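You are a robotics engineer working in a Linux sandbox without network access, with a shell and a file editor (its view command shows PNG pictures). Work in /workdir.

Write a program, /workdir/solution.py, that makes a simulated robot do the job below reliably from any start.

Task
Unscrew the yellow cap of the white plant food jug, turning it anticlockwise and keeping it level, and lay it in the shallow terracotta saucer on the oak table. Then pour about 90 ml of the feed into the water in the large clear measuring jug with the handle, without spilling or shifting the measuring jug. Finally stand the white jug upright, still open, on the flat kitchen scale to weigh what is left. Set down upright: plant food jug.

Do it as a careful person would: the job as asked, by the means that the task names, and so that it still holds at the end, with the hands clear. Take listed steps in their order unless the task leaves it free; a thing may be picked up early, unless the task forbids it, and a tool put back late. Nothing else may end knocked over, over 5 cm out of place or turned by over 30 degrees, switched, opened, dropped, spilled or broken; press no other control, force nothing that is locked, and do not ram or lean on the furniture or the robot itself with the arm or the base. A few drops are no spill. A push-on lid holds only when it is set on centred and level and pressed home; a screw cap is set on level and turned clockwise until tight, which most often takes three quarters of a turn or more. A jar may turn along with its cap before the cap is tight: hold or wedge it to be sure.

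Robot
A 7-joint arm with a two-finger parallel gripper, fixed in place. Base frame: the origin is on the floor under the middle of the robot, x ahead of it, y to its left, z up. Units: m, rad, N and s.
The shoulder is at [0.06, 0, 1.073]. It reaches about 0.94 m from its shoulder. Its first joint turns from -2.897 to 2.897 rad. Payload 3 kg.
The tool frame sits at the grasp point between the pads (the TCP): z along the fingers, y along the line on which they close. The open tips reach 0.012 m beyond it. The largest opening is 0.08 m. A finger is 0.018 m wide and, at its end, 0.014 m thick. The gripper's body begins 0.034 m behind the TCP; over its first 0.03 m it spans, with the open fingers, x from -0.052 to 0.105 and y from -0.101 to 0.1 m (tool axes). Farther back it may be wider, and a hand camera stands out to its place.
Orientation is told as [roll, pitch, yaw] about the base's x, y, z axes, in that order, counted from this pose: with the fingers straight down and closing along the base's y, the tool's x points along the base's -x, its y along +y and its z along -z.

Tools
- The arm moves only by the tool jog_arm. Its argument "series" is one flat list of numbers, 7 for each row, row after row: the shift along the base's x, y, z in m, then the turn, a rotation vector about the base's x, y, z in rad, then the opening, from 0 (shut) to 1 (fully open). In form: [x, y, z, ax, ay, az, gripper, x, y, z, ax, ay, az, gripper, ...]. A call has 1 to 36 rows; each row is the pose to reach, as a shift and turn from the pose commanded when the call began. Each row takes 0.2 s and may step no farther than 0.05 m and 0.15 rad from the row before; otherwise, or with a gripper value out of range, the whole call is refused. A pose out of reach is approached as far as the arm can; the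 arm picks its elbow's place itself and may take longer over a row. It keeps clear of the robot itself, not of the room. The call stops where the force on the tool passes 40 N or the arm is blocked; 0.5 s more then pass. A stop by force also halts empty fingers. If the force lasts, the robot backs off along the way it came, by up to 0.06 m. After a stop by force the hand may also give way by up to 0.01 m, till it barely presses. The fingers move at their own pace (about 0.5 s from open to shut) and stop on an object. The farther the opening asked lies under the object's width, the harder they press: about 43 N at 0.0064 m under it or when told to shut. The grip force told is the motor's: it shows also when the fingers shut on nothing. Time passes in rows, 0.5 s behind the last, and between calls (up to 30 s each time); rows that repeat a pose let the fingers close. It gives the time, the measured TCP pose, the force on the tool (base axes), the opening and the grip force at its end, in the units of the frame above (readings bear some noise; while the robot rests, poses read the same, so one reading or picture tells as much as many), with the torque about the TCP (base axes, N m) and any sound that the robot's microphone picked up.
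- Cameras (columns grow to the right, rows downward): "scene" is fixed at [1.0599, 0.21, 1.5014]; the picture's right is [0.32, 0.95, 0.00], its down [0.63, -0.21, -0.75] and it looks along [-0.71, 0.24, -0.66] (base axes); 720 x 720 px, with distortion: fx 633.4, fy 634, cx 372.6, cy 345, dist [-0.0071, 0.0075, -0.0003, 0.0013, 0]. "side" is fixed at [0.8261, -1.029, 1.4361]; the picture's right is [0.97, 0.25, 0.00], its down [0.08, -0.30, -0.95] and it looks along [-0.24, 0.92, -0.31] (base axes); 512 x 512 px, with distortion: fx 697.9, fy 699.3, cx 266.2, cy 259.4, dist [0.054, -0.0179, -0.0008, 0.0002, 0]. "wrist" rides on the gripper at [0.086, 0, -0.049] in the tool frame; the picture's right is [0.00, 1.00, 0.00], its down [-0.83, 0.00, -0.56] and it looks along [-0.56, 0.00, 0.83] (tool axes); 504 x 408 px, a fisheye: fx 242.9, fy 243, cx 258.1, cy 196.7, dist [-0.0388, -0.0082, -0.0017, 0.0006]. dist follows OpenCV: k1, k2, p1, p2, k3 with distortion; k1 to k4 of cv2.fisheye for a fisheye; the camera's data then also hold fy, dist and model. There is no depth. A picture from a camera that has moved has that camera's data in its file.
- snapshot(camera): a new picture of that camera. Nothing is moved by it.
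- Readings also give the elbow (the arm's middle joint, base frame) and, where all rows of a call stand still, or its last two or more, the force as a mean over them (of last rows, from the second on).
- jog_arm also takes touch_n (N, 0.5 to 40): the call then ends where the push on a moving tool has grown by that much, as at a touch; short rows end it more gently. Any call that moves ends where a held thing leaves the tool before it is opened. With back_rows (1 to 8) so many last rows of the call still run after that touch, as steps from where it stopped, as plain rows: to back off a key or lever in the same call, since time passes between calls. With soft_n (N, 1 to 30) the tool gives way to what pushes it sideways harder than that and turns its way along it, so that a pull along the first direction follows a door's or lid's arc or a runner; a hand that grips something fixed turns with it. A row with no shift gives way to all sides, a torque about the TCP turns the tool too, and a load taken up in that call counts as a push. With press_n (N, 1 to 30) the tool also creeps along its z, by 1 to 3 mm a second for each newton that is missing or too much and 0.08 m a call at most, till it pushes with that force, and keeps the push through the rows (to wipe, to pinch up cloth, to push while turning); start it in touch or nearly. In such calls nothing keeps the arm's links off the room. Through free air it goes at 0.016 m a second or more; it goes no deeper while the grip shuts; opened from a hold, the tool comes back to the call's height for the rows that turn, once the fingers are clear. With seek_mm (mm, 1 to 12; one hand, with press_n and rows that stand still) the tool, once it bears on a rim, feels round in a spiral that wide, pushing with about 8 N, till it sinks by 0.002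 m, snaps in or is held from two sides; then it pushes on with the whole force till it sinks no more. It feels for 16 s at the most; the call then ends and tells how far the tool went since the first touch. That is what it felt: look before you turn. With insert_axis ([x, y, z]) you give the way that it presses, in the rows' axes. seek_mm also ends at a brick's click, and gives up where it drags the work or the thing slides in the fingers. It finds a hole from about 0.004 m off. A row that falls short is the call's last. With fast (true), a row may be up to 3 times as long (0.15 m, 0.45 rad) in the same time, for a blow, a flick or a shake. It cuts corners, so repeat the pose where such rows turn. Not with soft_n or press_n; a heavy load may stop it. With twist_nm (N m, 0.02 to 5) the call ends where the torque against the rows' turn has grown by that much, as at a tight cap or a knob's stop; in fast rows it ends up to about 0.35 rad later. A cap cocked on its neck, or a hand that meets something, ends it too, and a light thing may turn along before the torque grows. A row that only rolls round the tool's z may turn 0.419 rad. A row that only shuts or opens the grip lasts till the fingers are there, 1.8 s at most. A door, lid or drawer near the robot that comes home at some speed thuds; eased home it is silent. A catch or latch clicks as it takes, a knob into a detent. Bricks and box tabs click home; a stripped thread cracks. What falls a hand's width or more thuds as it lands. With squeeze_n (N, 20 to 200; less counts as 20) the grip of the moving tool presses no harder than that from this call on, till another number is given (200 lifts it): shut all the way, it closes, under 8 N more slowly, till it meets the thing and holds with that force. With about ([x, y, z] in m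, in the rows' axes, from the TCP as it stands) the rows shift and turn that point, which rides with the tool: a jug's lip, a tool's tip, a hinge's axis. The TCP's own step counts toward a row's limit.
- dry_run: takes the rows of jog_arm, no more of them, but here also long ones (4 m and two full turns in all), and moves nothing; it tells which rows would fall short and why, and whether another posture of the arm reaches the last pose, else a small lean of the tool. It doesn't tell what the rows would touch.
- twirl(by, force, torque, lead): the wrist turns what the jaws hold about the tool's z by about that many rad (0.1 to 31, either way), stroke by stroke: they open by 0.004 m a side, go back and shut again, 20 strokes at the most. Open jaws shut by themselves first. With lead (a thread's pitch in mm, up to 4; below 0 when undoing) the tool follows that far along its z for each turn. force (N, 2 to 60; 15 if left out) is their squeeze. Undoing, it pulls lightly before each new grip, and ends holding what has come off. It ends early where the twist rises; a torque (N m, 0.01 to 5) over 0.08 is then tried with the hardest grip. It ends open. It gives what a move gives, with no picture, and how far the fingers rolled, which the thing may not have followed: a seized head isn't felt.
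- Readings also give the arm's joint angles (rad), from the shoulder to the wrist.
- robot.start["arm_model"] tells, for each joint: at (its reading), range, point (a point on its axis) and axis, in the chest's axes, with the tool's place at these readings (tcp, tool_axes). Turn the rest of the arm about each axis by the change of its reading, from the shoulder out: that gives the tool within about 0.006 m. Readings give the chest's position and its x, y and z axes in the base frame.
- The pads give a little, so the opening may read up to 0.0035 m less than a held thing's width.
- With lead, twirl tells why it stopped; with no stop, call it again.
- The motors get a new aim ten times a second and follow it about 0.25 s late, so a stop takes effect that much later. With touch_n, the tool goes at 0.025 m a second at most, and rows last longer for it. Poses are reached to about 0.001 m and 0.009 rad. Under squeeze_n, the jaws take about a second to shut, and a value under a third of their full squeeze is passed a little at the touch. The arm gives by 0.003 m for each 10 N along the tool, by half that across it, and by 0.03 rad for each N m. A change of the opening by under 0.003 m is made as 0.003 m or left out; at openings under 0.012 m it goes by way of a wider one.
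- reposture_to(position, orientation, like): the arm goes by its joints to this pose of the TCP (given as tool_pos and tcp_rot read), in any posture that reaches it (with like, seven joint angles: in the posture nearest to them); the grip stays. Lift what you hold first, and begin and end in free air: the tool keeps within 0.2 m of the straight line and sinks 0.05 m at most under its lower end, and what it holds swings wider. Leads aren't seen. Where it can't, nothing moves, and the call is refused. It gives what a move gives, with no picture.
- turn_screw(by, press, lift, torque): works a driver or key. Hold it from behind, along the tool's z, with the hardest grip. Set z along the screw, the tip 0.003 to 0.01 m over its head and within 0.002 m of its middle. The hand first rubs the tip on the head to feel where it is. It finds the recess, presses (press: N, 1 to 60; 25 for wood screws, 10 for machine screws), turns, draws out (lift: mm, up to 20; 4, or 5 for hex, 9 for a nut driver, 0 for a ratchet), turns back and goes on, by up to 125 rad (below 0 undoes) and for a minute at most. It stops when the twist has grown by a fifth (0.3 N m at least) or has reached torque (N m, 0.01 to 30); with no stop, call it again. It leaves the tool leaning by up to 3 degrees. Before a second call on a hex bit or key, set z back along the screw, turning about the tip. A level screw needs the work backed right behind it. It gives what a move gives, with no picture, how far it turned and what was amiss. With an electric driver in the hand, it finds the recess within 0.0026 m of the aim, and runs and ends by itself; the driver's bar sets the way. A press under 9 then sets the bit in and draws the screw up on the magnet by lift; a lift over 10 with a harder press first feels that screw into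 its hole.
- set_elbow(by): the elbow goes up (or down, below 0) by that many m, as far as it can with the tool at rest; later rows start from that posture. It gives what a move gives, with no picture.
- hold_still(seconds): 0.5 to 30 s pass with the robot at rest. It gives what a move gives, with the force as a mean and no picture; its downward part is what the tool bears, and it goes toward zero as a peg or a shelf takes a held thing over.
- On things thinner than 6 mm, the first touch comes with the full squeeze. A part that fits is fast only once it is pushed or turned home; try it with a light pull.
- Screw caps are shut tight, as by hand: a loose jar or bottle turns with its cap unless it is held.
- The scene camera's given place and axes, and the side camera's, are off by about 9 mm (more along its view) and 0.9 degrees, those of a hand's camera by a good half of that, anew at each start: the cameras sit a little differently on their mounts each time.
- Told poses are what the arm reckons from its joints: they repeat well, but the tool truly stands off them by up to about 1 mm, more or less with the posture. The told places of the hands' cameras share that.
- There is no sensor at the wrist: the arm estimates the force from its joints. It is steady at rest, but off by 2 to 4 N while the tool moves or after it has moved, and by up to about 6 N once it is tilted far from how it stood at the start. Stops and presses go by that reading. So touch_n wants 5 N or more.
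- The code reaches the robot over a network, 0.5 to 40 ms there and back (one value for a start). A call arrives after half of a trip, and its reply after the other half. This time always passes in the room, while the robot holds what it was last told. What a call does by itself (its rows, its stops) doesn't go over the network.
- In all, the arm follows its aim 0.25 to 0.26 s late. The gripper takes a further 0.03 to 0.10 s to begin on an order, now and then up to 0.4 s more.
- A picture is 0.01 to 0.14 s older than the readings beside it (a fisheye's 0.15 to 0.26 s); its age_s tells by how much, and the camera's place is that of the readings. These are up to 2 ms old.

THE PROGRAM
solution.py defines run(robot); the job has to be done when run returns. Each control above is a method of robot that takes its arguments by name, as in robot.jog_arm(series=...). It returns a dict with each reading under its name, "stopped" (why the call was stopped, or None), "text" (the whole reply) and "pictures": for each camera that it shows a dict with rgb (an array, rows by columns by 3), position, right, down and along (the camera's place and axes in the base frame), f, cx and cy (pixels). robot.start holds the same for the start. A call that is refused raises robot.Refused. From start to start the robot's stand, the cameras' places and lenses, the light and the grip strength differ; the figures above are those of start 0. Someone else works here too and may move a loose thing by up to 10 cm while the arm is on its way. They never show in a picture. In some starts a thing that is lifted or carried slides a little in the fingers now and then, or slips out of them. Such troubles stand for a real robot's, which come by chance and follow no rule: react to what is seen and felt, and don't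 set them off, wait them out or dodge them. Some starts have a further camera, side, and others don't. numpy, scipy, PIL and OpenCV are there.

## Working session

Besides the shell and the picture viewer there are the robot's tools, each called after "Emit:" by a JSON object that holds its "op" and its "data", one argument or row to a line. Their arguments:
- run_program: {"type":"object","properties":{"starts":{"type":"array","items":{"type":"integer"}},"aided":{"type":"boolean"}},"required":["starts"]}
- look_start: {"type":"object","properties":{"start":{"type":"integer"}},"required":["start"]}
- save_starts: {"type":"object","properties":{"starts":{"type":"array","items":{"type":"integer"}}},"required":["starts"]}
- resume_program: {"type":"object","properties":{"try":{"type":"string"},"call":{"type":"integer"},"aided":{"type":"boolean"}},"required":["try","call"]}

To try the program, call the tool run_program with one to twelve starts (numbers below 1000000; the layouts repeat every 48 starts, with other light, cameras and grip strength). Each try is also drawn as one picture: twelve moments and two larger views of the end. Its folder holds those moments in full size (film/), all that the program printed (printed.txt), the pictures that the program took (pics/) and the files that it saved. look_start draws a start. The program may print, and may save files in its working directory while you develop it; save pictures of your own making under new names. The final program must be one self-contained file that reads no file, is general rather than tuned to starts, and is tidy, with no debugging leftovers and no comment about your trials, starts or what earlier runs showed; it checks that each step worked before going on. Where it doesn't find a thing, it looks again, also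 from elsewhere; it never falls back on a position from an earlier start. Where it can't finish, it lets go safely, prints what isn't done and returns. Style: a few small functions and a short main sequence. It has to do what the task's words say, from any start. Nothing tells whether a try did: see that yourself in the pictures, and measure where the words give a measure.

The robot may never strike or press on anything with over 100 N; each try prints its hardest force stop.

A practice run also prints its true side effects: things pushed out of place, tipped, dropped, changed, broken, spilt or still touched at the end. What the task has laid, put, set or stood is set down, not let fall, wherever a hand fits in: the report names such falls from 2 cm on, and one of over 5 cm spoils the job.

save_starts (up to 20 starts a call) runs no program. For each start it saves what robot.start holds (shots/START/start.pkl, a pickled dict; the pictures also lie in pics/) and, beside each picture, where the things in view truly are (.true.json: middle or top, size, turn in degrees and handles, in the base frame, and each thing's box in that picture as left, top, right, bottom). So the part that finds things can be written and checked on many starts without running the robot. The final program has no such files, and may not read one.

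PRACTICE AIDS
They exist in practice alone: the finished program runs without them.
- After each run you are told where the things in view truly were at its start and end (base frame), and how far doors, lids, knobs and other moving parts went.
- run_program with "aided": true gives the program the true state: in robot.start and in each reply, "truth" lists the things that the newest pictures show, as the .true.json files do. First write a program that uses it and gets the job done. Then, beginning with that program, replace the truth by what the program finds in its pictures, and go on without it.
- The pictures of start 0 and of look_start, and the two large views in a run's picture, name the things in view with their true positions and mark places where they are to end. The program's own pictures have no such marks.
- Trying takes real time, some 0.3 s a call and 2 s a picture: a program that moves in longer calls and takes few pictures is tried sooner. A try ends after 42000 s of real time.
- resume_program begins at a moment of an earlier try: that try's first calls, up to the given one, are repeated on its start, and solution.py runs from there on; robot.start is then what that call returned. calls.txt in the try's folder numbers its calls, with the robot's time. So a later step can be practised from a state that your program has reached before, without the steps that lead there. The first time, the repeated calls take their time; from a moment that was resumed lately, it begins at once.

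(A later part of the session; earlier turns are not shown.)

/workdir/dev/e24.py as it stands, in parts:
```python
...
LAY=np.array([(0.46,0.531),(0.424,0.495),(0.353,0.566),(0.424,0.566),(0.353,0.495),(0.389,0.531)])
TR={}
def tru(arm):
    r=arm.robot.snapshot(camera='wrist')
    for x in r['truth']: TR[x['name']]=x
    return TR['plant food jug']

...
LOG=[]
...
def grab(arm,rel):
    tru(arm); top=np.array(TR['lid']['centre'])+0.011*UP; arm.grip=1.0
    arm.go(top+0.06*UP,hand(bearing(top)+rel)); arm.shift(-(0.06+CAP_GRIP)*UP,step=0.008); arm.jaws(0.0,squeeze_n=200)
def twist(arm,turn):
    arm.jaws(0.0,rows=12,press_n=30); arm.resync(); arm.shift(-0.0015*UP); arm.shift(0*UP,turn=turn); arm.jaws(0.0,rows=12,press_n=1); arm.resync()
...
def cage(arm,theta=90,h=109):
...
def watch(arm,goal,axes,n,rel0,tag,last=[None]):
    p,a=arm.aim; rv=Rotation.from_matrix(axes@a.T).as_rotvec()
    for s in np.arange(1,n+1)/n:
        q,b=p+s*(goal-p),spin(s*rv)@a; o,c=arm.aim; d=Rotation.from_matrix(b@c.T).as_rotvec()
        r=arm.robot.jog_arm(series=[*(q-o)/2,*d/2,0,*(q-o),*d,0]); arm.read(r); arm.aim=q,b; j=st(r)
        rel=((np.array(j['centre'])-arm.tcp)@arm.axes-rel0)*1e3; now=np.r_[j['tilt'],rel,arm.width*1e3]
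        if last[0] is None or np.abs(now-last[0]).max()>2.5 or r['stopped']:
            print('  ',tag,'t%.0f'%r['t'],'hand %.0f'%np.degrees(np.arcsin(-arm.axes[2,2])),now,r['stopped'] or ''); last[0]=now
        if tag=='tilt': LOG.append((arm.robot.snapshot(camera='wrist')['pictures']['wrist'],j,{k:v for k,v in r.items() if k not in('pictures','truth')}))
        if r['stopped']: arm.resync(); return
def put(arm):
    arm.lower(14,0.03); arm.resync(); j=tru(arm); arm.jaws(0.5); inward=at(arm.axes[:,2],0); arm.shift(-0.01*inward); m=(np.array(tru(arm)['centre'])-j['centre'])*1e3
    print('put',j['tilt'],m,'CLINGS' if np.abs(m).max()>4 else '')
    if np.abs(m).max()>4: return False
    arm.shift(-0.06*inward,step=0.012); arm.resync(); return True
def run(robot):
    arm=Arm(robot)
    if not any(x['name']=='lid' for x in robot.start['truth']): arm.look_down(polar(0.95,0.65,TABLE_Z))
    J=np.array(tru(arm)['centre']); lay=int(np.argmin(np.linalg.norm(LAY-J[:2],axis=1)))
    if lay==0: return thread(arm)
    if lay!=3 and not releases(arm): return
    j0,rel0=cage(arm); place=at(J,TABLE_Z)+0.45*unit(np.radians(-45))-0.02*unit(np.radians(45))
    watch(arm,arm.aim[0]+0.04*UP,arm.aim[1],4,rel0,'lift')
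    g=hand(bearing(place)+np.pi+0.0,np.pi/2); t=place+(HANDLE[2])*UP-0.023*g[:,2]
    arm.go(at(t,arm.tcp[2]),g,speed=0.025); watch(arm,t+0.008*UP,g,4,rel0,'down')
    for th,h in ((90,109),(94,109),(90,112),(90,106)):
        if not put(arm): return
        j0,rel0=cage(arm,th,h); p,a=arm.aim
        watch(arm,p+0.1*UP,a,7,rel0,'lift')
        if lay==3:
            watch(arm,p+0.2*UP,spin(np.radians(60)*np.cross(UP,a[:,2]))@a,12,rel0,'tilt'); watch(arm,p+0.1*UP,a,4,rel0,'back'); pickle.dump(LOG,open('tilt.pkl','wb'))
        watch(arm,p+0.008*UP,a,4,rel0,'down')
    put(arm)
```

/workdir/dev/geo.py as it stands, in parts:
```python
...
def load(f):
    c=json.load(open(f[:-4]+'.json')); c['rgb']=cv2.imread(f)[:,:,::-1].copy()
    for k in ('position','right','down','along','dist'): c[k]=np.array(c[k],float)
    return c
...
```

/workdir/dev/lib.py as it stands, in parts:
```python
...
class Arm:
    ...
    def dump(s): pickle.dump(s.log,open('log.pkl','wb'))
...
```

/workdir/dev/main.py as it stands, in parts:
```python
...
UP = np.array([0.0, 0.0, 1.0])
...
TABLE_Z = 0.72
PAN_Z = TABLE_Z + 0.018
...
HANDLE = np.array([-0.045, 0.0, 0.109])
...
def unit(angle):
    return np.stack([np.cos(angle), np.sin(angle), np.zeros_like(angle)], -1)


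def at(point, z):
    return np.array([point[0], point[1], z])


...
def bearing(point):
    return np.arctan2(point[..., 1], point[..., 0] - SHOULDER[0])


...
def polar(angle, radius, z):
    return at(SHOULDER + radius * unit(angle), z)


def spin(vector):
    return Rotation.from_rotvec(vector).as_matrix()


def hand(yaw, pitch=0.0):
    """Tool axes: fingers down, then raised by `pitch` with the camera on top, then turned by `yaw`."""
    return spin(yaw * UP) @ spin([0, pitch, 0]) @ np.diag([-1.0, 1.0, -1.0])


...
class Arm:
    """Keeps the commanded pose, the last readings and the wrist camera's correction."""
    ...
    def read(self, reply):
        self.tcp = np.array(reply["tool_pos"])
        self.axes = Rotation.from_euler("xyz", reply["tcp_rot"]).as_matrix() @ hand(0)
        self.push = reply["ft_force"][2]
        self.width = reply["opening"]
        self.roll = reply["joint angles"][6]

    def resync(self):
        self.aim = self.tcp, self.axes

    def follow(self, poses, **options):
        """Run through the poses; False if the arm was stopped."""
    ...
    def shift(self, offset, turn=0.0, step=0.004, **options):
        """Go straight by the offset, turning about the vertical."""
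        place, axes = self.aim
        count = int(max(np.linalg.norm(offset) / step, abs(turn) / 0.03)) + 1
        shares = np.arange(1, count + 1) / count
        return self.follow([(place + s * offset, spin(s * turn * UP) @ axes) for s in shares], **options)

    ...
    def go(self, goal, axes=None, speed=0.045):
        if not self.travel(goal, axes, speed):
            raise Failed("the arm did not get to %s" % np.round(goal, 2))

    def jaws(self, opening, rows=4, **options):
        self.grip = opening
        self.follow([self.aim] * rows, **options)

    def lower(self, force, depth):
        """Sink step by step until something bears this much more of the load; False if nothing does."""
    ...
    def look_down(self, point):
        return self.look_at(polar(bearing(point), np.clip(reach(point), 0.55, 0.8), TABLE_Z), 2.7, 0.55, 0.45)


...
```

Emit:
{"op": "run_program", "data": {
  "starts": [0,3,1,10,137,5023],
  "aided": true
}}

```text
start 0: the program ran to its end; ended at 39 s after 42 calls; force stops 0; side effects: plant food/cap is still touched; picture: runs/030_start0/film.png
truly, at the start (base frame, m): plant food jug middle [0.46, 0.531, 0.845], turned -45.0 degrees; measuring jug middle [0.235, 0.743, 0.792], turned 85.0 degrees; kitchen scale pan top [0.663, 0.38, 0.738], turned -45.0 degrees; lid middle [0.46, 0.531, 0.931], turned -45.0 degrees
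truly, at the end (base frame, m): plant food jug middle [0.461, 0.531, 0.845], turned -37.0 degrees; measuring jug middle [0.235, 0.743, 0.792], turned 85.0 degrees; kitchen scale pan top [0.663, 0.38, 0.738], turned -45.0 degrees; lid middle [0.46, 0.531, 0.942], turned -96.0 degrees; right work glove middle [0.477, 0.547, 0.744], turned -38.0 degrees; left work glove middle [0.443, 0.52, 0.728], turned -45.0 degrees; wooden dibber middle [0.542, 0.638, 0.726], turned -45.0 degrees; plant saucer middle [0.594, 0.735, 0.734], turned -45.0 degrees; kitchen scale middle [0.651, 0.368, 0.729], turned -45.0 degrees; teaspoon middle [0.509, 0.806, 0.727], turned 40.0 degrees; kitchen scale tare button middle [0.629, 0.268, 0.739], slid to -0.0 (shut 0.0, open 0.002); leaf cutting middle [0.46, 0.833, 0.723], turned 52.0 degrees; leaf cutting middle [0.409, 0.834, 0.723], turned -28.0 degrees; leaf cutting middle [0.508, 0.863, 0.723], turned -98.0 degrees; leaf cutting middle [0.461, 0.885, 0.723], turned 152.0 degrees; leaf cutting middle [0.495, 0.918, 0.723], turned 12.0 degrees
truly, parts that move: kitchen scale tare button slides from 0 (shut) to 2 (open) mm: -0 at the start, -0 to -0 on the way, -0 at the end
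q7 2.011
1.2 q7 0.88 fz -2.5 dz 0.1 -38.0 24.0 0.932 0.845
1.5 q7 0.60 fz 0.0 dz 0.3 -38.0 41.0 0.932 0.845
1.8 q7 0.32 fz 0.6 dz 0.4 -38.0 58.0 0.932 0.845
2.1 q7 0.04 fz 2.9 dz 0.6 -38.0 75.0 0.932 0.845
2.4 q7 -0.24 fz 0.7 dz 0.6 -38.0 92.0 0.933 0.845
2.7 q7 -0.52 fz 2.0 dz 0.8 -37.0 109.0 0.933 0.845
3.0 q7 -0.79 fz 0.6 dz 1.0 -37.0 126.0 0.933 0.845
3.3 q7 -1.07 fz 0.7 dz 1.2 -37.0 144.0 0.933 0.845
3.6 q7 -1.35 fz 2.2 dz 1.4 -37.0 161.0 0.933 0.845
3.9 q7 -1.63 fz 3.0 dz 1.7 -37.0 178.0 0.934 0.845
4.2 q7 -1.90 fz 4.7 dz 1.9 -37.0 -165.0 0.934 0.845
4.5 q7 -2.17 fz 1.1 dz 2.1 -37.0 -148.0 0.934 0.845
4.8 q7 -2.45 fz 2.3 dz 2.4 -37.0 -130.0 0.934 0.845
5.1 q7 -2.73 fz -1.9 dz 1.3 -37.0 -113.0 0.933 0.844
5.4 q7 -3.01 fz -2.5 dz 0.8 -37.0 -96.0 0.933 0.843
-2.1 0.845 0.942

start 3: the program crashed; ended at 25 s after 15 calls; force stops 0; side effects: plant food is still touched; picture: runs/030_start3/film.png
truly, at the start (base frame, m): plant food jug middle [0.424, 0.566, 0.845], turned -45.0 degrees; measuring jug middle [0.199, 0.778, 0.792], turned 85.0 degrees; kitchen scale pan top [0.628, 0.416, 0.738], turned -45.0 degrees; lid middle [0.424, 0.566, 0.931], turned -45.0 degrees; kitchen scale tare button middle [0.593, 0.303, 0.739], slid to -0.0 (shut 0.0, open 0.002); right work glove middle [0.442, 0.582, 0.744], turned -38.0 degrees; left work glove middle [0.407, 0.555, 0.728], turned -45.0 degrees
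truly, at the end (base frame, m): plant food jug middle [0.456, 0.528, 0.885], turned -17.0 degrees; measuring jug middle [0.199, 0.778, 0.792], turned 85.0 degrees; lid middle [0.452, 0.529, 0.971], turned -17.0 degrees; right work glove middle [0.441, 0.582, 0.744], turned -38.0 degrees; left work glove middle [0.407, 0.555, 0.728], turned -45.0 degrees; wooden dibber middle [0.506, 0.673, 0.726], turned -45.0 degrees; kitchen scale middle [0.615, 0.403, 0.729], turned -45.0 degrees; kitchen scale tare button middle [0.593, 0.303, 0.739], slid to -0.0 (shut 0.0, open 0.002); plant saucer middle [0.559, 0.771, 0.734], turned -45.0 degrees; teaspoon middle [0.474, 0.841, 0.727], turned 40.0 degrees; leaf cutting middle [0.425, 0.869, 0.723], turned 52.0 degrees; leaf cutting middle [0.374, 0.869, 0.723], turned -28.0 degrees; leaf cutting middle [0.473, 0.899, 0.723], turned -98.0 degrees; leaf cutting middle [0.425, 0.92, 0.723], turned 152.0 degrees; grit dish middle [0.658, 0.898, 0.743], turned -45.0 degrees
truly, parts that move: kitchen scale tare button slides from 0 (shut) to 2 (open) mm: -0 at the start, -0 to -0 on the way, -0 at the end
cage th90 h109 w 0.9 [ 2.1 -0.7  0. ] 1
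   lift t16 hand 1 [ 2.  -0.2 -0.1 -0.5  0. ] 
Traceback (most recent call last):
  File "solution.py", line 799, in run
    arm.go(at(t,arm.tcp[2]),g,speed=0.025); watch(arm,t+0.008*UP,g,4,rel0,'down')
    ~~~~~~^^^^^^^^^^^^^^^^^^^^^^^^^^^^^^^^
  File "solution.py", line 372, in go
    raise Failed("the arm did not get to %s" % np.round(goal, 2))
<run_path>.Failed: the arm did not get to [0.7 0.2 0.9]

start 1: the program ran to its end; ended at 67 s after 38 calls; force stops 0; side effects: plant food/cap is still touched; picture: runs/030_start1/film.png
truly, at the start (base frame, m): plant food jug middle [0.424, 0.495, 0.845], turned -45.0 degrees; measuring jug middle [0.199, 0.708, 0.792], turned 85.0 degrees; kitchen scale pan top [0.628, 0.345, 0.738], turned -45.0 degrees; lid middle [0.424, 0.496, 0.931], turned -45.0 degrees; right work glove middle [0.442, 0.511, 0.744], turned -38.0 degrees; left work glove middle [0.407, 0.484, 0.728], turned -45.0 degrees; kitchen scale middle [0.615, 0.332, 0.729], turned -45.0 degrees; wooden dibber middle [0.506, 0.602, 0.726], turned -45.0 degrees; kitchen scale tare button middle [0.593, 0.233, 0.739], slid to -0.0 (shut 0.0, open 0.002)
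truly, at the end (base frame, m): plant food jug middle [0.404, 0.505, 0.846], turned -36.0 degrees; measuring jug middle [0.199, 0.708, 0.792], turned 85.0 degrees; kitchen scale pan top [0.628, 0.345, 0.738], turned -45.0 degrees; lid middle [0.403, 0.505, 0.932], turned 33.0 degrees; right work glove middle [0.442, 0.511, 0.744], turned -38.0 degrees; left work glove middle [0.407, 0.484, 0.728], turned -45.0 degrees; wooden dibber middle [0.506, 0.602, 0.726], turned -45.0 degrees; plant saucer middle [0.559, 0.7, 0.734], turned -45.0 degrees; kitchen scale middle [0.615, 0.332, 0.729], turned -45.0 degrees; teaspoon middle [0.474, 0.771, 0.727], turned 40.0 degrees; leaf cutting middle [0.425, 0.798, 0.723], turned 52.0 degrees; leaf cutting middle [0.374, 0.798, 0.723], turned -28.0 degrees; kitchen scale tare button middle [0.593, 0.233, 0.739], slid to -0.0 (shut 0.0, open 0.002); leaf cutting middle [0.473, 0.828, 0.723], turned -98.0 degrees; leaf cutting middle [0.425, 0.849, 0.723], turned 152.0 degrees; leaf cutting middle [0.459, 0.883, 0.723], turned 12.0 degrees
truly, parts that move: kitchen scale tare button slides from 0 (shut) to 2 (open) mm: -0 at the start, -0 to -0 on the way, -0 at the end
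rel -3 -2; rel 5 -7; rel 6 -8; CLINGS

start 10: the program crashed; ended at 121 s after 68 calls; force stops 0; side effects: plant food is still touched; picture: runs/030_start10/film.png
truly, at the start (base frame, m): plant food jug middle [0.354, 0.495, 0.845], turned -45.0 degrees; measuring jug middle [0.129, 0.708, 0.792], turned 85.0 degrees; kitchen scale pan top [0.557, 0.345, 0.738], turned -45.0 degrees; lid middle [0.354, 0.496, 0.931], turned -45.0 degrees; right work glove middle [0.371, 0.511, 0.744], turned -38.0 degrees; left work glove middle [0.337, 0.484, 0.728], turned -45.0 degrees; wooden dibber middle [0.436, 0.602, 0.726], turned -45.0 degrees
truly, at the end (base frame, m): plant food jug middle [0.413, 0.433, 0.88], turned 8.0 degrees; measuring jug middle [0.129, 0.708, 0.792], turned 85.0 degrees; kitchen scale pan top [0.557, 0.345, 0.738], turned -45.0 degrees; lid middle [0.407, 0.432, 0.967], turned 95.0 degrees; right work glove middle [0.371, 0.511, 0.744], turned -38.0 degrees; left work glove middle [0.337, 0.485, 0.728], turned -45.0 degrees; kitchen scale middle [0.544, 0.332, 0.729], turned -45.0 degrees; wooden dibber middle [0.436, 0.602, 0.726], turned -45.0 degrees; kitchen scale tare button middle [0.523, 0.233, 0.739], slid to -0.0 (shut 0.0, open 0.002); plant saucer middle [0.488, 0.7, 0.734], turned -45.0 degrees; teaspoon middle [0.403, 0.771, 0.727], turned 40.0 degrees; leaf cutting middle [0.354, 0.798, 0.723], turned 52.0 degrees; leaf cutting middle [0.303, 0.798, 0.723], turned -28.0 degrees; leaf cutting middle [0.402, 0.828, 0.723], turned -98.0 degrees; grit dish middle [0.587, 0.827, 0.743], turned -45.0 degrees
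truly, parts that move: kitchen scale tare button slides from 0 (shut) to 2 (open) mm: -0 at the start, -0 to -0 on the way, -0 at the end
rel -3 -2; rel -1 -2; rel 0 -2; rel -0 -3; 
cage th90 h109 w 1.6 [ 1.4 -0.3  0. ] 1
   lift t110 hand 1 [ 2.  -0.5  0.   0.1  0.8] 
Traceback (most recent call last):
  File "solution.py", line 799, in run
    arm.go(at(t,arm.tcp[2]),g,speed=0.025); watch(arm,t+0.008*UP,g,4,rel0,'down')
    ~~~~~~^^^^^^^^^^^^^^^^^^^^^^^^^^^^^^^^
  File "solution.py", line 372, in go
    raise Failed("the arm did not get to %s" % np.round(goal, 2))
<run_path>.Failed: the arm did not get to [0.6 0.2 0.9]

start 137: the program crashed; ended at 118 s after 68 calls; force stops 0; side effects: plant food is still touched; picture: runs/030_start137/film.png
truly, at the start (base frame, m): plant food jug middle [0.389, 0.531, 0.845], turned -45.0 degrees; measuring jug middle [0.164, 0.743, 0.792], turned 85.0 degrees; kitchen scale pan top [0.593, 0.38, 0.738], turned -45.0 degrees; lid middle [0.389, 0.531, 0.931], turned -45.0 degrees
truly, at the end (base frame, m): plant food jug middle [0.428, 0.488, 0.882], turned -6.0 degrees; measuring jug middle [0.164, 0.743, 0.792], turned 85.0 degrees; kitchen scale pan top [0.593, 0.38, 0.738], turned -45.0 degrees; lid middle [0.424, 0.489, 0.969], turned 84.0 degrees; right work glove middle [0.406, 0.547, 0.744], turned -38.0 degrees; left work glove middle [0.372, 0.52, 0.728], turned -45.0 degrees; wooden dibber middle [0.471, 0.638, 0.726], turned -45.0 degrees; kitchen scale middle [0.58, 0.368, 0.729], turned -45.0 degrees; kitchen scale tare button middle [0.558, 0.268, 0.739], slid to -0.0 (shut 0.0, open 0.002); plant saucer middle [0.523, 0.735, 0.734], turned -45.0 degrees; teaspoon middle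 [0.438, 0.806, 0.727], turned 40.0 degrees; leaf cutting middle [0.389, 0.833, 0.723], turned 52.0 degrees; leaf cutting middle [0.338, 0.834, 0.723], turned -28.0 degrees; leaf cutting middle [0.437, 0.863, 0.723], turned -98.0 degrees; leaf cutting middle [0.39, 0.885, 0.723], turned 152.0 degrees; grit dish middle [0.622, 0.863, 0.743], turned -45.0 degrees
truly, parts that move: kitchen scale tare button slides from 0 (shut) to 2 (open) mm: -0 at the start, -0 to -0 on the way, -0 at the end
rel -0 2; rel 0 2; rel 0 -0; rel 0 1; 
cage th90 h109 w 1.0 [ 1.4 -0.2 -1. ] 1
   lift t109 hand 1 [ 2.  -0.4 -0.6  0.4  0.2] 
Traceback (most recent call last):
  File "solution.py", line 799, in run
    arm.go(at(t,arm.tcp[2]),g,speed=0.025); watch(arm,t+0.008*UP,g,4,rel0,'down')
    ~~~~~~^^^^^^^^^^^^^^^^^^^^^^^^^^^^^^^^
  File "solution.py", line 372, in go
    raise Failed("the arm did not get to %s" % np.round(goal, 2))
<run_path>.Failed: the arm did not get to [0.7 0.2 0.9]

start 5023: the program ran to its end; ended at 103 s after 55 calls; force stops 0; side effects: plant food/cap is still touched; picture: runs/030_start5023/film.png
truly, at the start (base frame, m): plant food jug middle [0.354, 0.566, 0.845], turned -45.0 degrees; measuring jug middle [0.129, 0.778, 0.792], turned 85.0 degrees; kitchen scale pan top [0.557, 0.416, 0.738], turned -45.0 degrees
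truly, at the end (base frame, m): plant food jug middle [0.348, 0.569, 0.846], turned -34.0 degrees; measuring jug middle [0.129, 0.778, 0.792], turned 85.0 degrees; kitchen scale pan top [0.557, 0.416, 0.738], turned -45.0 degrees; lid middle [0.347, 0.57, 0.933], turned 57.0 degrees; right work glove middle [0.371, 0.582, 0.744], turned -38.0 degrees; left work glove middle [0.337, 0.555, 0.728], turned -45.0 degrees; wooden dibber middle [0.436, 0.673, 0.726], turned -45.0 degrees; plant saucer middle [0.488, 0.771, 0.734], turned -45.0 degrees; kitchen scale middle [0.544, 0.403, 0.729], turned -45.0 degrees; teaspoon middle [0.403, 0.841, 0.727], turned 40.0 degrees; leaf cutting middle [0.354, 0.869, 0.723], turned 52.0 degrees; kitchen scale tare button middle [0.523, 0.303, 0.739], slid to -0.0 (shut 0.0, open 0.002); leaf cutting middle [0.303, 0.869, 0.723], turned -28.0 degrees; leaf cutting middle [0.402, 0.899, 0.723], turned -98.0 degrees; leaf cutting middle [0.355, 0.92, 0.723], turned 152.0 degrees; leaf cutting middle [0.389, 0.953, 0.723], turned 12.0 degrees
truly, parts that move: kitchen scale tare button slides from 0 (shut) to 2 (open) mm: -0 at the start, -0 to -0 on the way, -0 at the end
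rel -1 1; rel 1 0; rel -0 1; rel 7 -14; CLINGS
```

```bash
cd /workdir; python3 - <<'E'
import pickle
s=pickle.load(open('shots/0/start.pkl','rb')); print([j['range'] for j in s['arm_model']['joints']] if 'joints' in s['arm_model'] else s['arm_model'])
s=open('dev/e24.py').read()
s=s[:s.index('def run(robot)')]+'''
def lid(arm):
    tru(arm); return (np.array(TR['lid']['centre'])-arm.tcp)@arm.axes*1e3
def stuck(arm):
    arm.shift(0.012*UP); d=lid(arm); return np.sign(d[1]) if TR['lid']['centre'][2]>PAN_Z+0.016 else 0
def capmode(arm,J):
    grab(arm,-2.4); q=arm.roll; twist(arm,0.9); arm.shift(0.0015*UP); p,a=arm.aim
    arm.follow([(p+s*0.0023*UP,spin(s*4.8*UP)@a) for s in np.arange(1,37)/36]); arm.shift(0.03*UP); d=lid(arm); print('off q7 %.2f %.2f'%(q,arm.roll),arm.push,d)
    if arm.width<0.04 or arm.push<-9: return
    pan=at(J+[0.204,-0.15,0],PAN_Z)
    arm.go(at(pan,0.97),hand(bearing(pan)+1.5)); arm.go(pan+0.025*UP)
    for k in range(6):
        if arm.width<0.04: print('lost'); return
        arm.lower(5,0.03); arm.jaws(0.85); side=stuck(arm); out='c%d'%side
        for name in ('draw10','draw25','peel','shear','draw35'):
            if not side: break
            arm.lower(8,0.03); f={'draw10':0,'draw35':0.013}.get(name,0.008); arm.shift(-f*UP); p,a=arm.aim; y=side*a[:,1]; c=p+0.034*y
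            if name.startswith('draw'): arm.shift(0.014*y,step=0.002)
            if name=='peel': arm.follow([(c+spin(s*UP)@(p-c),spin(s*UP)@a) for s in 0.35*np.sin(np.arange(1,21)/20*2*np.pi)])
            if name=='shear': arm.follow([(p+s*a[:,0],a) for s in 0.012*np.sin(np.arange(1,21)/20*2*np.pi)])
            out+=' %s(%.0f)'%(name,arm.push); arm.shift((f+0.003)*UP); side=stuck(arm); arm.shift(at(p,arm.aim[0][2])-arm.aim[0])
        print(out,'STILL' if side else '',TR['lid']['tilt'],end='; ')
        if side: return
        arm.shift(0.04*UP,step=0.01); arm.resync(); grab(arm,1.5+0.13*k); arm.shift(-0.008*UP); arm.shift(0*UP,turn=0.3); arm.shift(0.016*UP)
def run(robot):
    arm=Arm(robot)
    if not any(x['name']=='lid' for x in robot.start['truth']): arm.look_down(polar(0.95,0.65,TABLE_Z))
    J=np.array(tru(arm)['centre']); lay=int(np.argmin(np.linalg.norm(LAY-J[:2],axis=1)))
    if lay in (0,2,3): return capmode(arm,J)
    j0,rel0=cage(arm); place=at(J,TABLE_Z)+0.45*unit(np.radians(-45))-0.02*unit(np.radians(45))
    watch(arm,arm.aim[0]+0.04*UP,arm.aim[1],4,rel0,'lift')
    g=hand(bearing(place)+np.pi+0.9,np.pi/2); t=place+(HANDLE[2])*UP-0.023*g[:,2]
    arm.go(at(t,arm.tcp[2]),g,speed=0.025); watch(arm,t+0.008*UP,g,4,rel0,'down')
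    for th,h in ((90,109),(94,109),(90,112),(90,106)):
        if not put(arm): return
        j0,rel0=cage(arm,th,h); p,a=arm.aim
        watch(arm,p+0.1*UP,a,7,rel0,'lift')
        if h==109:
            watch(arm,p+0.2*UP,spin(np.radians(60)*np.cross(UP,a[:,2]))@a,12,rel0,'tilt'); watch(arm,p+0.1*UP,a,4,rel0,'back'); pickle.dump(LOG,open('tilt.pkl','wb'))
        watch(arm,p+0.008*UP,a,4,rel0,'down')
    put(arm)
'''
s=s.replace("if last[0] is None or np.abs(now-last[0]).max()>2.5 or r['stopped']:","now[0]-=np.degrees(np.arcsin(-arm.axes[2,2]))\n        if last[0] is None or np.abs(now-last[0]).max()>2.5 or r['stopped']:")
open('dev/e25.py','w').write(s)
E
cat dev/main.py dev/e25.py > solution.py; python3 -c "import solution"
```

```text
{'at': [0.62081, -0.38816, 0.00262, 2.27818, 0.0007, 1.25192, 0.62134], 'range': [[-2.86234, 2.86234], [-1.72788, 1.72788], [-2.86234, 2.86234], [0.10472, 3.03687], [-2.86234, 2.86234], [-0.57596, 3.12414], [-3.64774, 2.07694]], 'point': [[0.06, 0.0, 0.0], [0.06, 0.0, 0.0], [-0.0373, -0.0696, 0.2925], [0.0247, -0.025, 0.3237], [0.3418, 0.2029, 0.2816], [0.3418, 0.2029, 0.2816], [0.4133, 0.2542, 0.1745]], 'axis': [[0.0, 0.0, 1.0], [-0.5817, 0.8134, 0.0], [-0.3079, -0.2202, 0.9256], [-0.5836, 0.812, -0.001], [0.7712, 0.5539, -0.3137], [-0.5835, 0.8121, -0.0003], [-0.0001, -0.0004, -1.0]], 'slides': [False, False, False, False, False, False, False], 'tcp': [0.4132, 0.2541, 0.0745], 'tool_axes': [[-1.0, -0.0017, 0.0001], [-0.0017, 1.0, -0.0004], [-0.0001, -0.0004, -1.0]]}
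```

Emit:
{"op": "run_program", "data": {
  "starts": [0,2,3,6,8,9,1,10,137],
  "aided": true
}}

```text
start 0: the program ran to its end; ended at 181 s after 144 calls; force stops 0; side effects: plant food/cap is still touched; picture: runs/031_start0/film.png
truly, at the start (base frame, m): plant food jug middle [0.46, 0.531, 0.845], turned -45.0 degrees; measuring jug middle [0.235, 0.743, 0.792], turned 85.0 degrees; kitchen scale pan top [0.663, 0.38, 0.738], turned -45.0 degrees; lid middle [0.46, 0.531, 0.931], turned -45.0 degrees
truly, at the end (base frame, m): plant food jug middle [0.461, 0.532, 0.845], turned -25.0 degrees; measuring jug middle [0.235, 0.743, 0.792], turned 85.0 degrees; kitchen scale pan top [0.663, 0.38, 0.738], turned -45.0 degrees; lid middle [0.66, 0.365, 0.757], turned -92.0 degrees; kitchen scale middle [0.65, 0.367, 0.729], turned -45.0 degrees; kitchen scale tare button middle [0.628, 0.268, 0.739], slid to -0.0 (shut 0.0, open 0.002); right work glove middle [0.477, 0.547, 0.744], turned -38.0 degrees; wooden dibber middle [0.542, 0.638, 0.726], turned -45.0 degrees; left work glove middle [0.443, 0.52, 0.728], turned -45.0 degrees; magnifying glass middle [0.976, 0.332, 0.729], turned 47.0 degrees; plant saucer middle [0.594, 0.735, 0.734], turned -45.0 degrees; wire mesh tool pot middle [1.018, 0.523, 0.769], turned -45.0 degrees
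truly, parts that move: kitchen scale tare button slides from 0 (shut) to 2 (open) mm: -0 at the start, -0 to -0 on the way, -0 at the end
off q7 2.04 -3.25 -3.8 [0.5 0.4 1.6]
c0  0; c0  0; c0  0; c1 draw10(8)  0; c1 draw10(4)  0; c0  0;

start 2: the program ran to its end; ended at 163 s after 120 calls; force stops 1, the hardest at 40 N; side effects: plant food/cap is still touched; picture: runs/031_start2/film.png
truly, at the start (base frame, m): plant food jug middle [0.353, 0.566, 0.845], turned -45.0 degrees; measuring jug middle [0.128, 0.778, 0.792], turned 85.0 degrees; kitchen scale pan top [0.557, 0.416, 0.738], turned -45.0 degrees; lid middle [0.353, 0.566, 0.931], turned -45.0 degrees
truly, at the end (base frame, m): plant food jug middle [0.354, 0.567, 0.845], turned -29.0 degrees; measuring jug middle [0.128, 0.778, 0.792], turned 85.0 degrees; kitchen scale pan top [0.558, 0.416, 0.738], turned -45.0 degrees; lid middle [0.562, 0.42, 0.757], turned -104.0 degrees; kitchen scale middle [0.545, 0.404, 0.729], turned -45.0 degrees; kitchen scale tare button middle [0.523, 0.304, 0.739], slid to -0.0 (shut 0.0, open 0.002); wooden dibber middle [0.435, 0.673, 0.726], turned -45.0 degrees; right work glove middle [0.371, 0.582, 0.744], turned -38.0 degrees; left work glove middle [0.336, 0.555, 0.728], turned -45.0 degrees; plant saucer middle [0.488, 0.771, 0.734], turned -45.0 degrees; wire mesh tool pot middle [0.912, 0.559, 0.769], turned -45.0 degrees
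truly, parts that move: kitchen scale tare button slides from 0 (shut) to 2 (open) mm: -0 at the start, -0 to -0 on the way, -0 at the end
off q7 2.02 -3.29 0.0 [ 0.4 -0.5  0.9]
c0  0; c0  0; c0  0; c0  0; c0  0; c0  0;

start 3: the program ran to its end; ended at 244 s after 222 calls; force stops 4, the hardest at 53 N; side effects: plant food/cap is still touched; picture: runs/031_start3/film.png
truly, at the start (base frame, m): plant food jug middle [0.424, 0.566, 0.845], turned -45.0 degrees; measuring jug middle [0.199, 0.778, 0.792], turned 85.0 degrees; kitchen scale pan top [0.628, 0.416, 0.738], turned -45.0 degrees; lid middle [0.424, 0.566, 0.931], turned -45.0 degrees; kitchen scale tare button middle [0.593, 0.303, 0.739], slid to -0.0 (shut 0.0, open 0.002); right work glove middle [0.442, 0.582, 0.744], turned -38.0 degrees; left work glove middle [0.407, 0.555, 0.728], turned -45.0 degrees
truly, at the end (base frame, m): plant food jug middle [0.424, 0.568, 0.845], turned -32.0 degrees; measuring jug middle [0.199, 0.778, 0.792], turned 85.0 degrees; kitchen scale pan top [0.626, 0.407, 0.738], turned -45.0 degrees; lid middle [0.635, 0.404, 0.761], turned -132.0 degrees; kitchen scale middle [0.613, 0.394, 0.729], turned -45.0 degrees; kitchen scale tare button middle [0.591, 0.294, 0.739], slid to -0.0 (shut 0.0, open 0.002); wooden dibber middle [0.506, 0.673, 0.726], turned -45.0 degrees; right work glove middle [0.442, 0.582, 0.744], turned -38.0 degrees; left work glove middle [0.407, 0.555, 0.728], turned -45.0 degrees; plant saucer middle [0.559, 0.771, 0.734], turned -45.0 degrees
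truly, parts that move: kitchen scale tare button slides from 0 (shut) to 2 (open) mm: -0 at the start, -0 to -0 on the way, -0 at the end
off q7 2.03 -3.26 -1.5 [-0.3  0.   2.1]
c-1 draw10(11)  0; c0  0; c0  0; c1 draw10(5) draw25(19)  0; c1 draw10(7) draw25(-1) peel(0) shear(1) draw35(26) STILL 1;

start 6: the program ran to its end; ended at 165 s after 121 calls; force stops 0; side effects: plant food/cap is still touched; picture: runs/031_start6/film.png
truly, at the start (base frame, m): plant food jug middle [0.46, 0.531, 0.845], turned -45.0 degrees; measuring jug middle [0.235, 0.743, 0.792], turned 85.0 degrees; kitchen scale pan top [0.663, 0.38, 0.738], turned -45.0 degrees; lid middle [0.46, 0.531, 0.931], turned -45.0 degrees; right work glove middle [0.477, 0.546, 0.744], turned -38.0 degrees; left work glove middle [0.443, 0.52, 0.728], turned -45.0 degrees
truly, at the end (base frame, m): plant food jug middle [0.46, 0.531, 0.845], turned -37.0 degrees; measuring jug middle [0.235, 0.743, 0.792], turned 85.0 degrees; kitchen scale pan top [0.663, 0.381, 0.738], turned -45.0 degrees; lid middle [0.667, 0.387, 0.757], turned -104.0 degrees; kitchen scale middle [0.651, 0.368, 0.729], turned -45.0 degrees; kitchen scale tare button middle [0.629, 0.268, 0.739], slid to -0.0 (shut 0.0, open 0.002); wooden dibber middle [0.542, 0.638, 0.726], turned -45.0 degrees; right work glove middle [0.477, 0.546, 0.744], turned -38.0 degrees; left work glove middle [0.443, 0.52, 0.728], turned -45.0 degrees; plant saucer middle [0.594, 0.735, 0.734], turned -45.0 degrees; wire mesh tool pot middle [1.018, 0.523, 0.769], turned -45.0 degrees
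truly, parts that move: kitchen scale tare button slides from 0 (shut) to 2 (open) mm: -0 at the start, -0 to -0 on the way, -0 at the end
off q7 2.03 -3.26 1.5 [-0.2 -0.2  1.6]
c0  0; c0  0; c0  0; c0  0; c0  0; c0  0;

start 8: the program ran to its end; ended at 161 s after 122 calls; force stops 1, the hardest at 40 N; side effects: plant food/cap is still touched; picture: runs/031_start8/film.png
truly, at the start (base frame, m): plant food jug middle [0.354, 0.566, 0.845], turned -45.0 degrees; measuring jug middle [0.129, 0.778, 0.792], turned 85.0 degrees; kitchen scale pan top [0.557, 0.416, 0.738], turned -45.0 degrees; lid middle [0.354, 0.566, 0.931], turned -45.0 degrees; right work glove middle [0.371, 0.582, 0.744], turned -38.0 degrees
truly, at the end (base frame, m): plant food jug middle [0.354, 0.567, 0.845], turned -28.0 degrees; measuring jug middle [0.129, 0.778, 0.792], turned 85.0 degrees; kitchen scale pan top [0.558, 0.419, 0.738], turned -45.0 degrees; lid middle [0.56, 0.419, 0.757], turned -121.0 degrees; kitchen scale middle [0.545, 0.406, 0.729], turned -45.0 degrees; kitchen scale tare button middle [0.524, 0.306, 0.739], slid to -0.0 (shut 0.0, open 0.002); wooden dibber middle [0.436, 0.673, 0.726], turned -45.0 degrees; right work glove middle [0.371, 0.582, 0.744], turned -38.0 degrees; left work glove middle [0.337, 0.555, 0.728], turned -45.0 degrees; plant saucer middle [0.488, 0.771, 0.734], turned -45.0 degrees
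truly, parts that move: kitchen scale tare button slides from 0 (shut) to 2 (open) mm: -0 at the start, -0 to -0 on the way, -0 at the end
off q7 2.03 -3.29 -1.4 [-0.3 -0.9  1.9]
c0  0; c0  0; c0  0; c0  0; c0  0; c0  0;

start 9: the program ran to its end; ended at 247 s after 201 calls; force stops 2, the hardest at 40 N; side effects: plant food/cap is still touched; picture: runs/031_start9/film.png
truly, at the start (base frame, m): plant food jug middle [0.424, 0.566, 0.845], turned -45.0 degrees; measuring jug middle [0.199, 0.778, 0.792], turned 85.0 degrees; kitchen scale pan top [0.628, 0.416, 0.738], turned -45.0 degrees
truly, at the end (base frame, m): plant food jug middle [0.424, 0.568, 0.845], turned -38.0 degrees; measuring jug middle [0.199, 0.778, 0.792], turned 85.0 degrees; kitchen scale pan top [0.627, 0.423, 0.738], turned -43.0 degrees; lid middle [0.64, 0.443, 0.757], turned -91.0 degrees; kitchen scale middle [0.614, 0.409, 0.729], turned -43.0 degrees; kitchen scale tare button middle [0.597, 0.309, 0.739], slid to -0.0 (shut 0.0, open 0.002); wooden dibber middle [0.506, 0.673, 0.726], turned -45.0 degrees; right work glove middle [0.442, 0.582, 0.744], turned -38.0 degrees; left work glove middle [0.407, 0.555, 0.728], turned -45.0 degrees; magnifying glass middle [0.94, 0.368, 0.729], turned 47.0 degrees; plant saucer middle [0.559, 0.771, 0.734], turned -45.0 degrees; wire mesh tool pot middle [0.983, 0.559, 0.769], turned -45.0 degrees; plastic plant pot middle [1.057, 0.477, 0.762], turned -45.0 degrees; teaspoon middle [0.474, 0.841, 0.727], turned 40.0 degrees; compost bowl middle [0.955, 0.757, 0.754], turned -45.0 degrees
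truly, parts that move: kitchen scale tare button slides from 0 (shut) to 2 (open) mm: -0 at the start, -0 to -0 on the way, -0 at the end
off q7 2.03 -3.27 0.0 [-0.3 -0.1  1.8]
c-1 draw10(13) draw25(2) peel(1) shear(20)  0; c0  0; c0  0; c0  0; c-1 draw10(11)  0; c0  0;

start 1: the program ran to its end; ended at 42 s after 27 calls; force stops 0; side effects: none; picture: runs/031_start1/film.png
truly, at the start (base frame, m): plant food jug middle [0.424, 0.495, 0.845], turned -45.0 degrees; measuring jug middle [0.199, 0.708, 0.792], turned 85.0 degrees; kitchen scale pan top [0.628, 0.345, 0.738], turned -45.0 degrees; lid middle [0.424, 0.496, 0.931], turned -45.0 degrees; right work glove middle [0.442, 0.511, 0.744], turned -38.0 degrees; left work glove middle [0.407, 0.484, 0.728], turned -45.0 degrees; kitchen scale middle [0.615, 0.332, 0.729], turned -45.0 degrees; wooden dibber middle [0.506, 0.602, 0.726], turned -45.0 degrees; kitchen scale tare button middle [0.593, 0.233, 0.739], slid to -0.0 (shut 0.0, open 0.002)
truly, at the end (base frame, m): plant food jug middle [0.726, 0.155, 0.813], turned -115.0 degrees; measuring jug middle [0.199, 0.708, 0.792], turned 85.0 degrees; kitchen scale pan top [0.628, 0.345, 0.738], turned -45.0 degrees; lid middle [0.726, 0.155, 0.899], turned -115.0 degrees; kitchen scale tare button middle [0.593, 0.233, 0.739], slid to -0.0 (shut 0.0, open 0.002); kitchen scale middle [0.615, 0.332, 0.729], turned -45.0 degrees; magnifying glass middle [0.94, 0.297, 0.729], turned 47.0 degrees; plastic plant pot middle [1.057, 0.407, 0.762], turned -45.0 degrees
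truly, parts that move: kitchen scale tare button slides from 0 (shut) to 2 (open) mm: -0 at the start, -0 to -0 on the way, -0 at the end
cage th90 h109 w 1.9 [ 0.7 -0.7  0. ] 1
   lift t16 hand 1 [ 1.5  0.6  0.4 -0.5  1.1] 
put 2 [-5. -5. -2.] CLINGS

start 10: the program ran to its end; ended at 40 s after 26 calls; force stops 0; side effects: plant food is still touched; picture: runs/031_start10/film.png
truly, at the start (base frame, m): plant food jug middle [0.354, 0.495, 0.845], turned -45.0 degrees; measuring jug middle [0.129, 0.708, 0.792], turned 85.0 degrees; kitchen scale pan top [0.557, 0.345, 0.738], turned -45.0 degrees; lid middle [0.354, 0.496, 0.931], turned -45.0 degrees; right work glove middle [0.371, 0.511, 0.744], turned -38.0 degrees; left work glove middle [0.337, 0.484, 0.728], turned -45.0 degrees; wooden dibber middle [0.436, 0.602, 0.726], turned -45.0 degrees
truly, at the end (base frame, m): plant food jug middle [0.654, 0.157, 0.813], turned -114.0 degrees; measuring jug middle [0.129, 0.708, 0.792], turned 85.0 degrees; kitchen scale pan top [0.557, 0.345, 0.738], turned -45.0 degrees; lid middle [0.654, 0.157, 0.899], turned -114.0 degrees; kitchen scale tare button middle [0.523, 0.233, 0.739], slid to -0.0 (shut 0.0, open 0.002); kitchen scale middle [0.544, 0.332, 0.729], turned -45.0 degrees; magnifying glass middle [0.87, 0.297, 0.729], turned 47.0 degrees; plastic plant pot middle [0.986, 0.407, 0.762], turned -45.0 degrees
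truly, parts that move: kitchen scale tare button slides from 0 (shut) to 2 (open) mm: -0 at the start, -0 to -0 on the way, -0 at the end
cage th90 h109 w 1.2 [ 2.1 -0.7  0. ] 1
   lift t16 hand 1 [ 1.3 -0.1 -1.1  0.1  0.8] 
put 2 [-4. -7. -2.] CLINGS

start 137: the program ran to its end; ended at 88 s after 80 calls; force stops 0; side effects: plant food is still touched; picture: runs/031_start137/film.png
truly, at the start (base frame, m): plant food jug middle [0.389, 0.531, 0.845], turned -45.0 degrees; measuring jug middle [0.164, 0.743, 0.792], turned 85.0 degrees; kitchen scale pan top [0.593, 0.38, 0.738], turned -45.0 degrees; lid middle [0.389, 0.531, 0.931], turned -45.0 degrees
truly, at the end (base frame, m): plant food jug middle [0.69, 0.198, 0.814], turned -111.0 degrees; measuring jug middle [0.164, 0.743, 0.792], turned 85.0 degrees; kitchen scale pan top [0.593, 0.38, 0.738], turned -45.0 degrees; lid middle [0.69, 0.198, 0.9], turned -111.0 degrees; kitchen scale tare button middle [0.558, 0.268, 0.739], slid to -0.0 (shut 0.0, open 0.002); kitchen scale middle [0.58, 0.368, 0.729], turned -45.0 degrees; magnifying glass middle [0.905, 0.332, 0.729], turned 47.0 degrees; plastic plant pot middle [1.022, 0.442, 0.762], turned -45.0 degrees; wire mesh tool pot middle [0.948, 0.523, 0.769], turned -45.0 degrees
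truly, parts that move: kitchen scale tare button slides from 0 (shut) to 2 (open) mm: -0 at the start, -0 to -0 on the way, -0 at the end
cage th90 h109 w 1.0 [ 2.1  0.7 -2. ] 1
   lift t16 hand 1 [1.  0.8 0.5 0.1 0. ] 
put 1 [ 0.  0. -1.] 
cage th90 h109 w 1.4 [ 2.2 -0.2  0. ] 0
   down t75 hand 0 [ 3.7 -1.  -0.5 -0.8  0. ] 
put 2 [-2. -4. -2.] CLINGS
```

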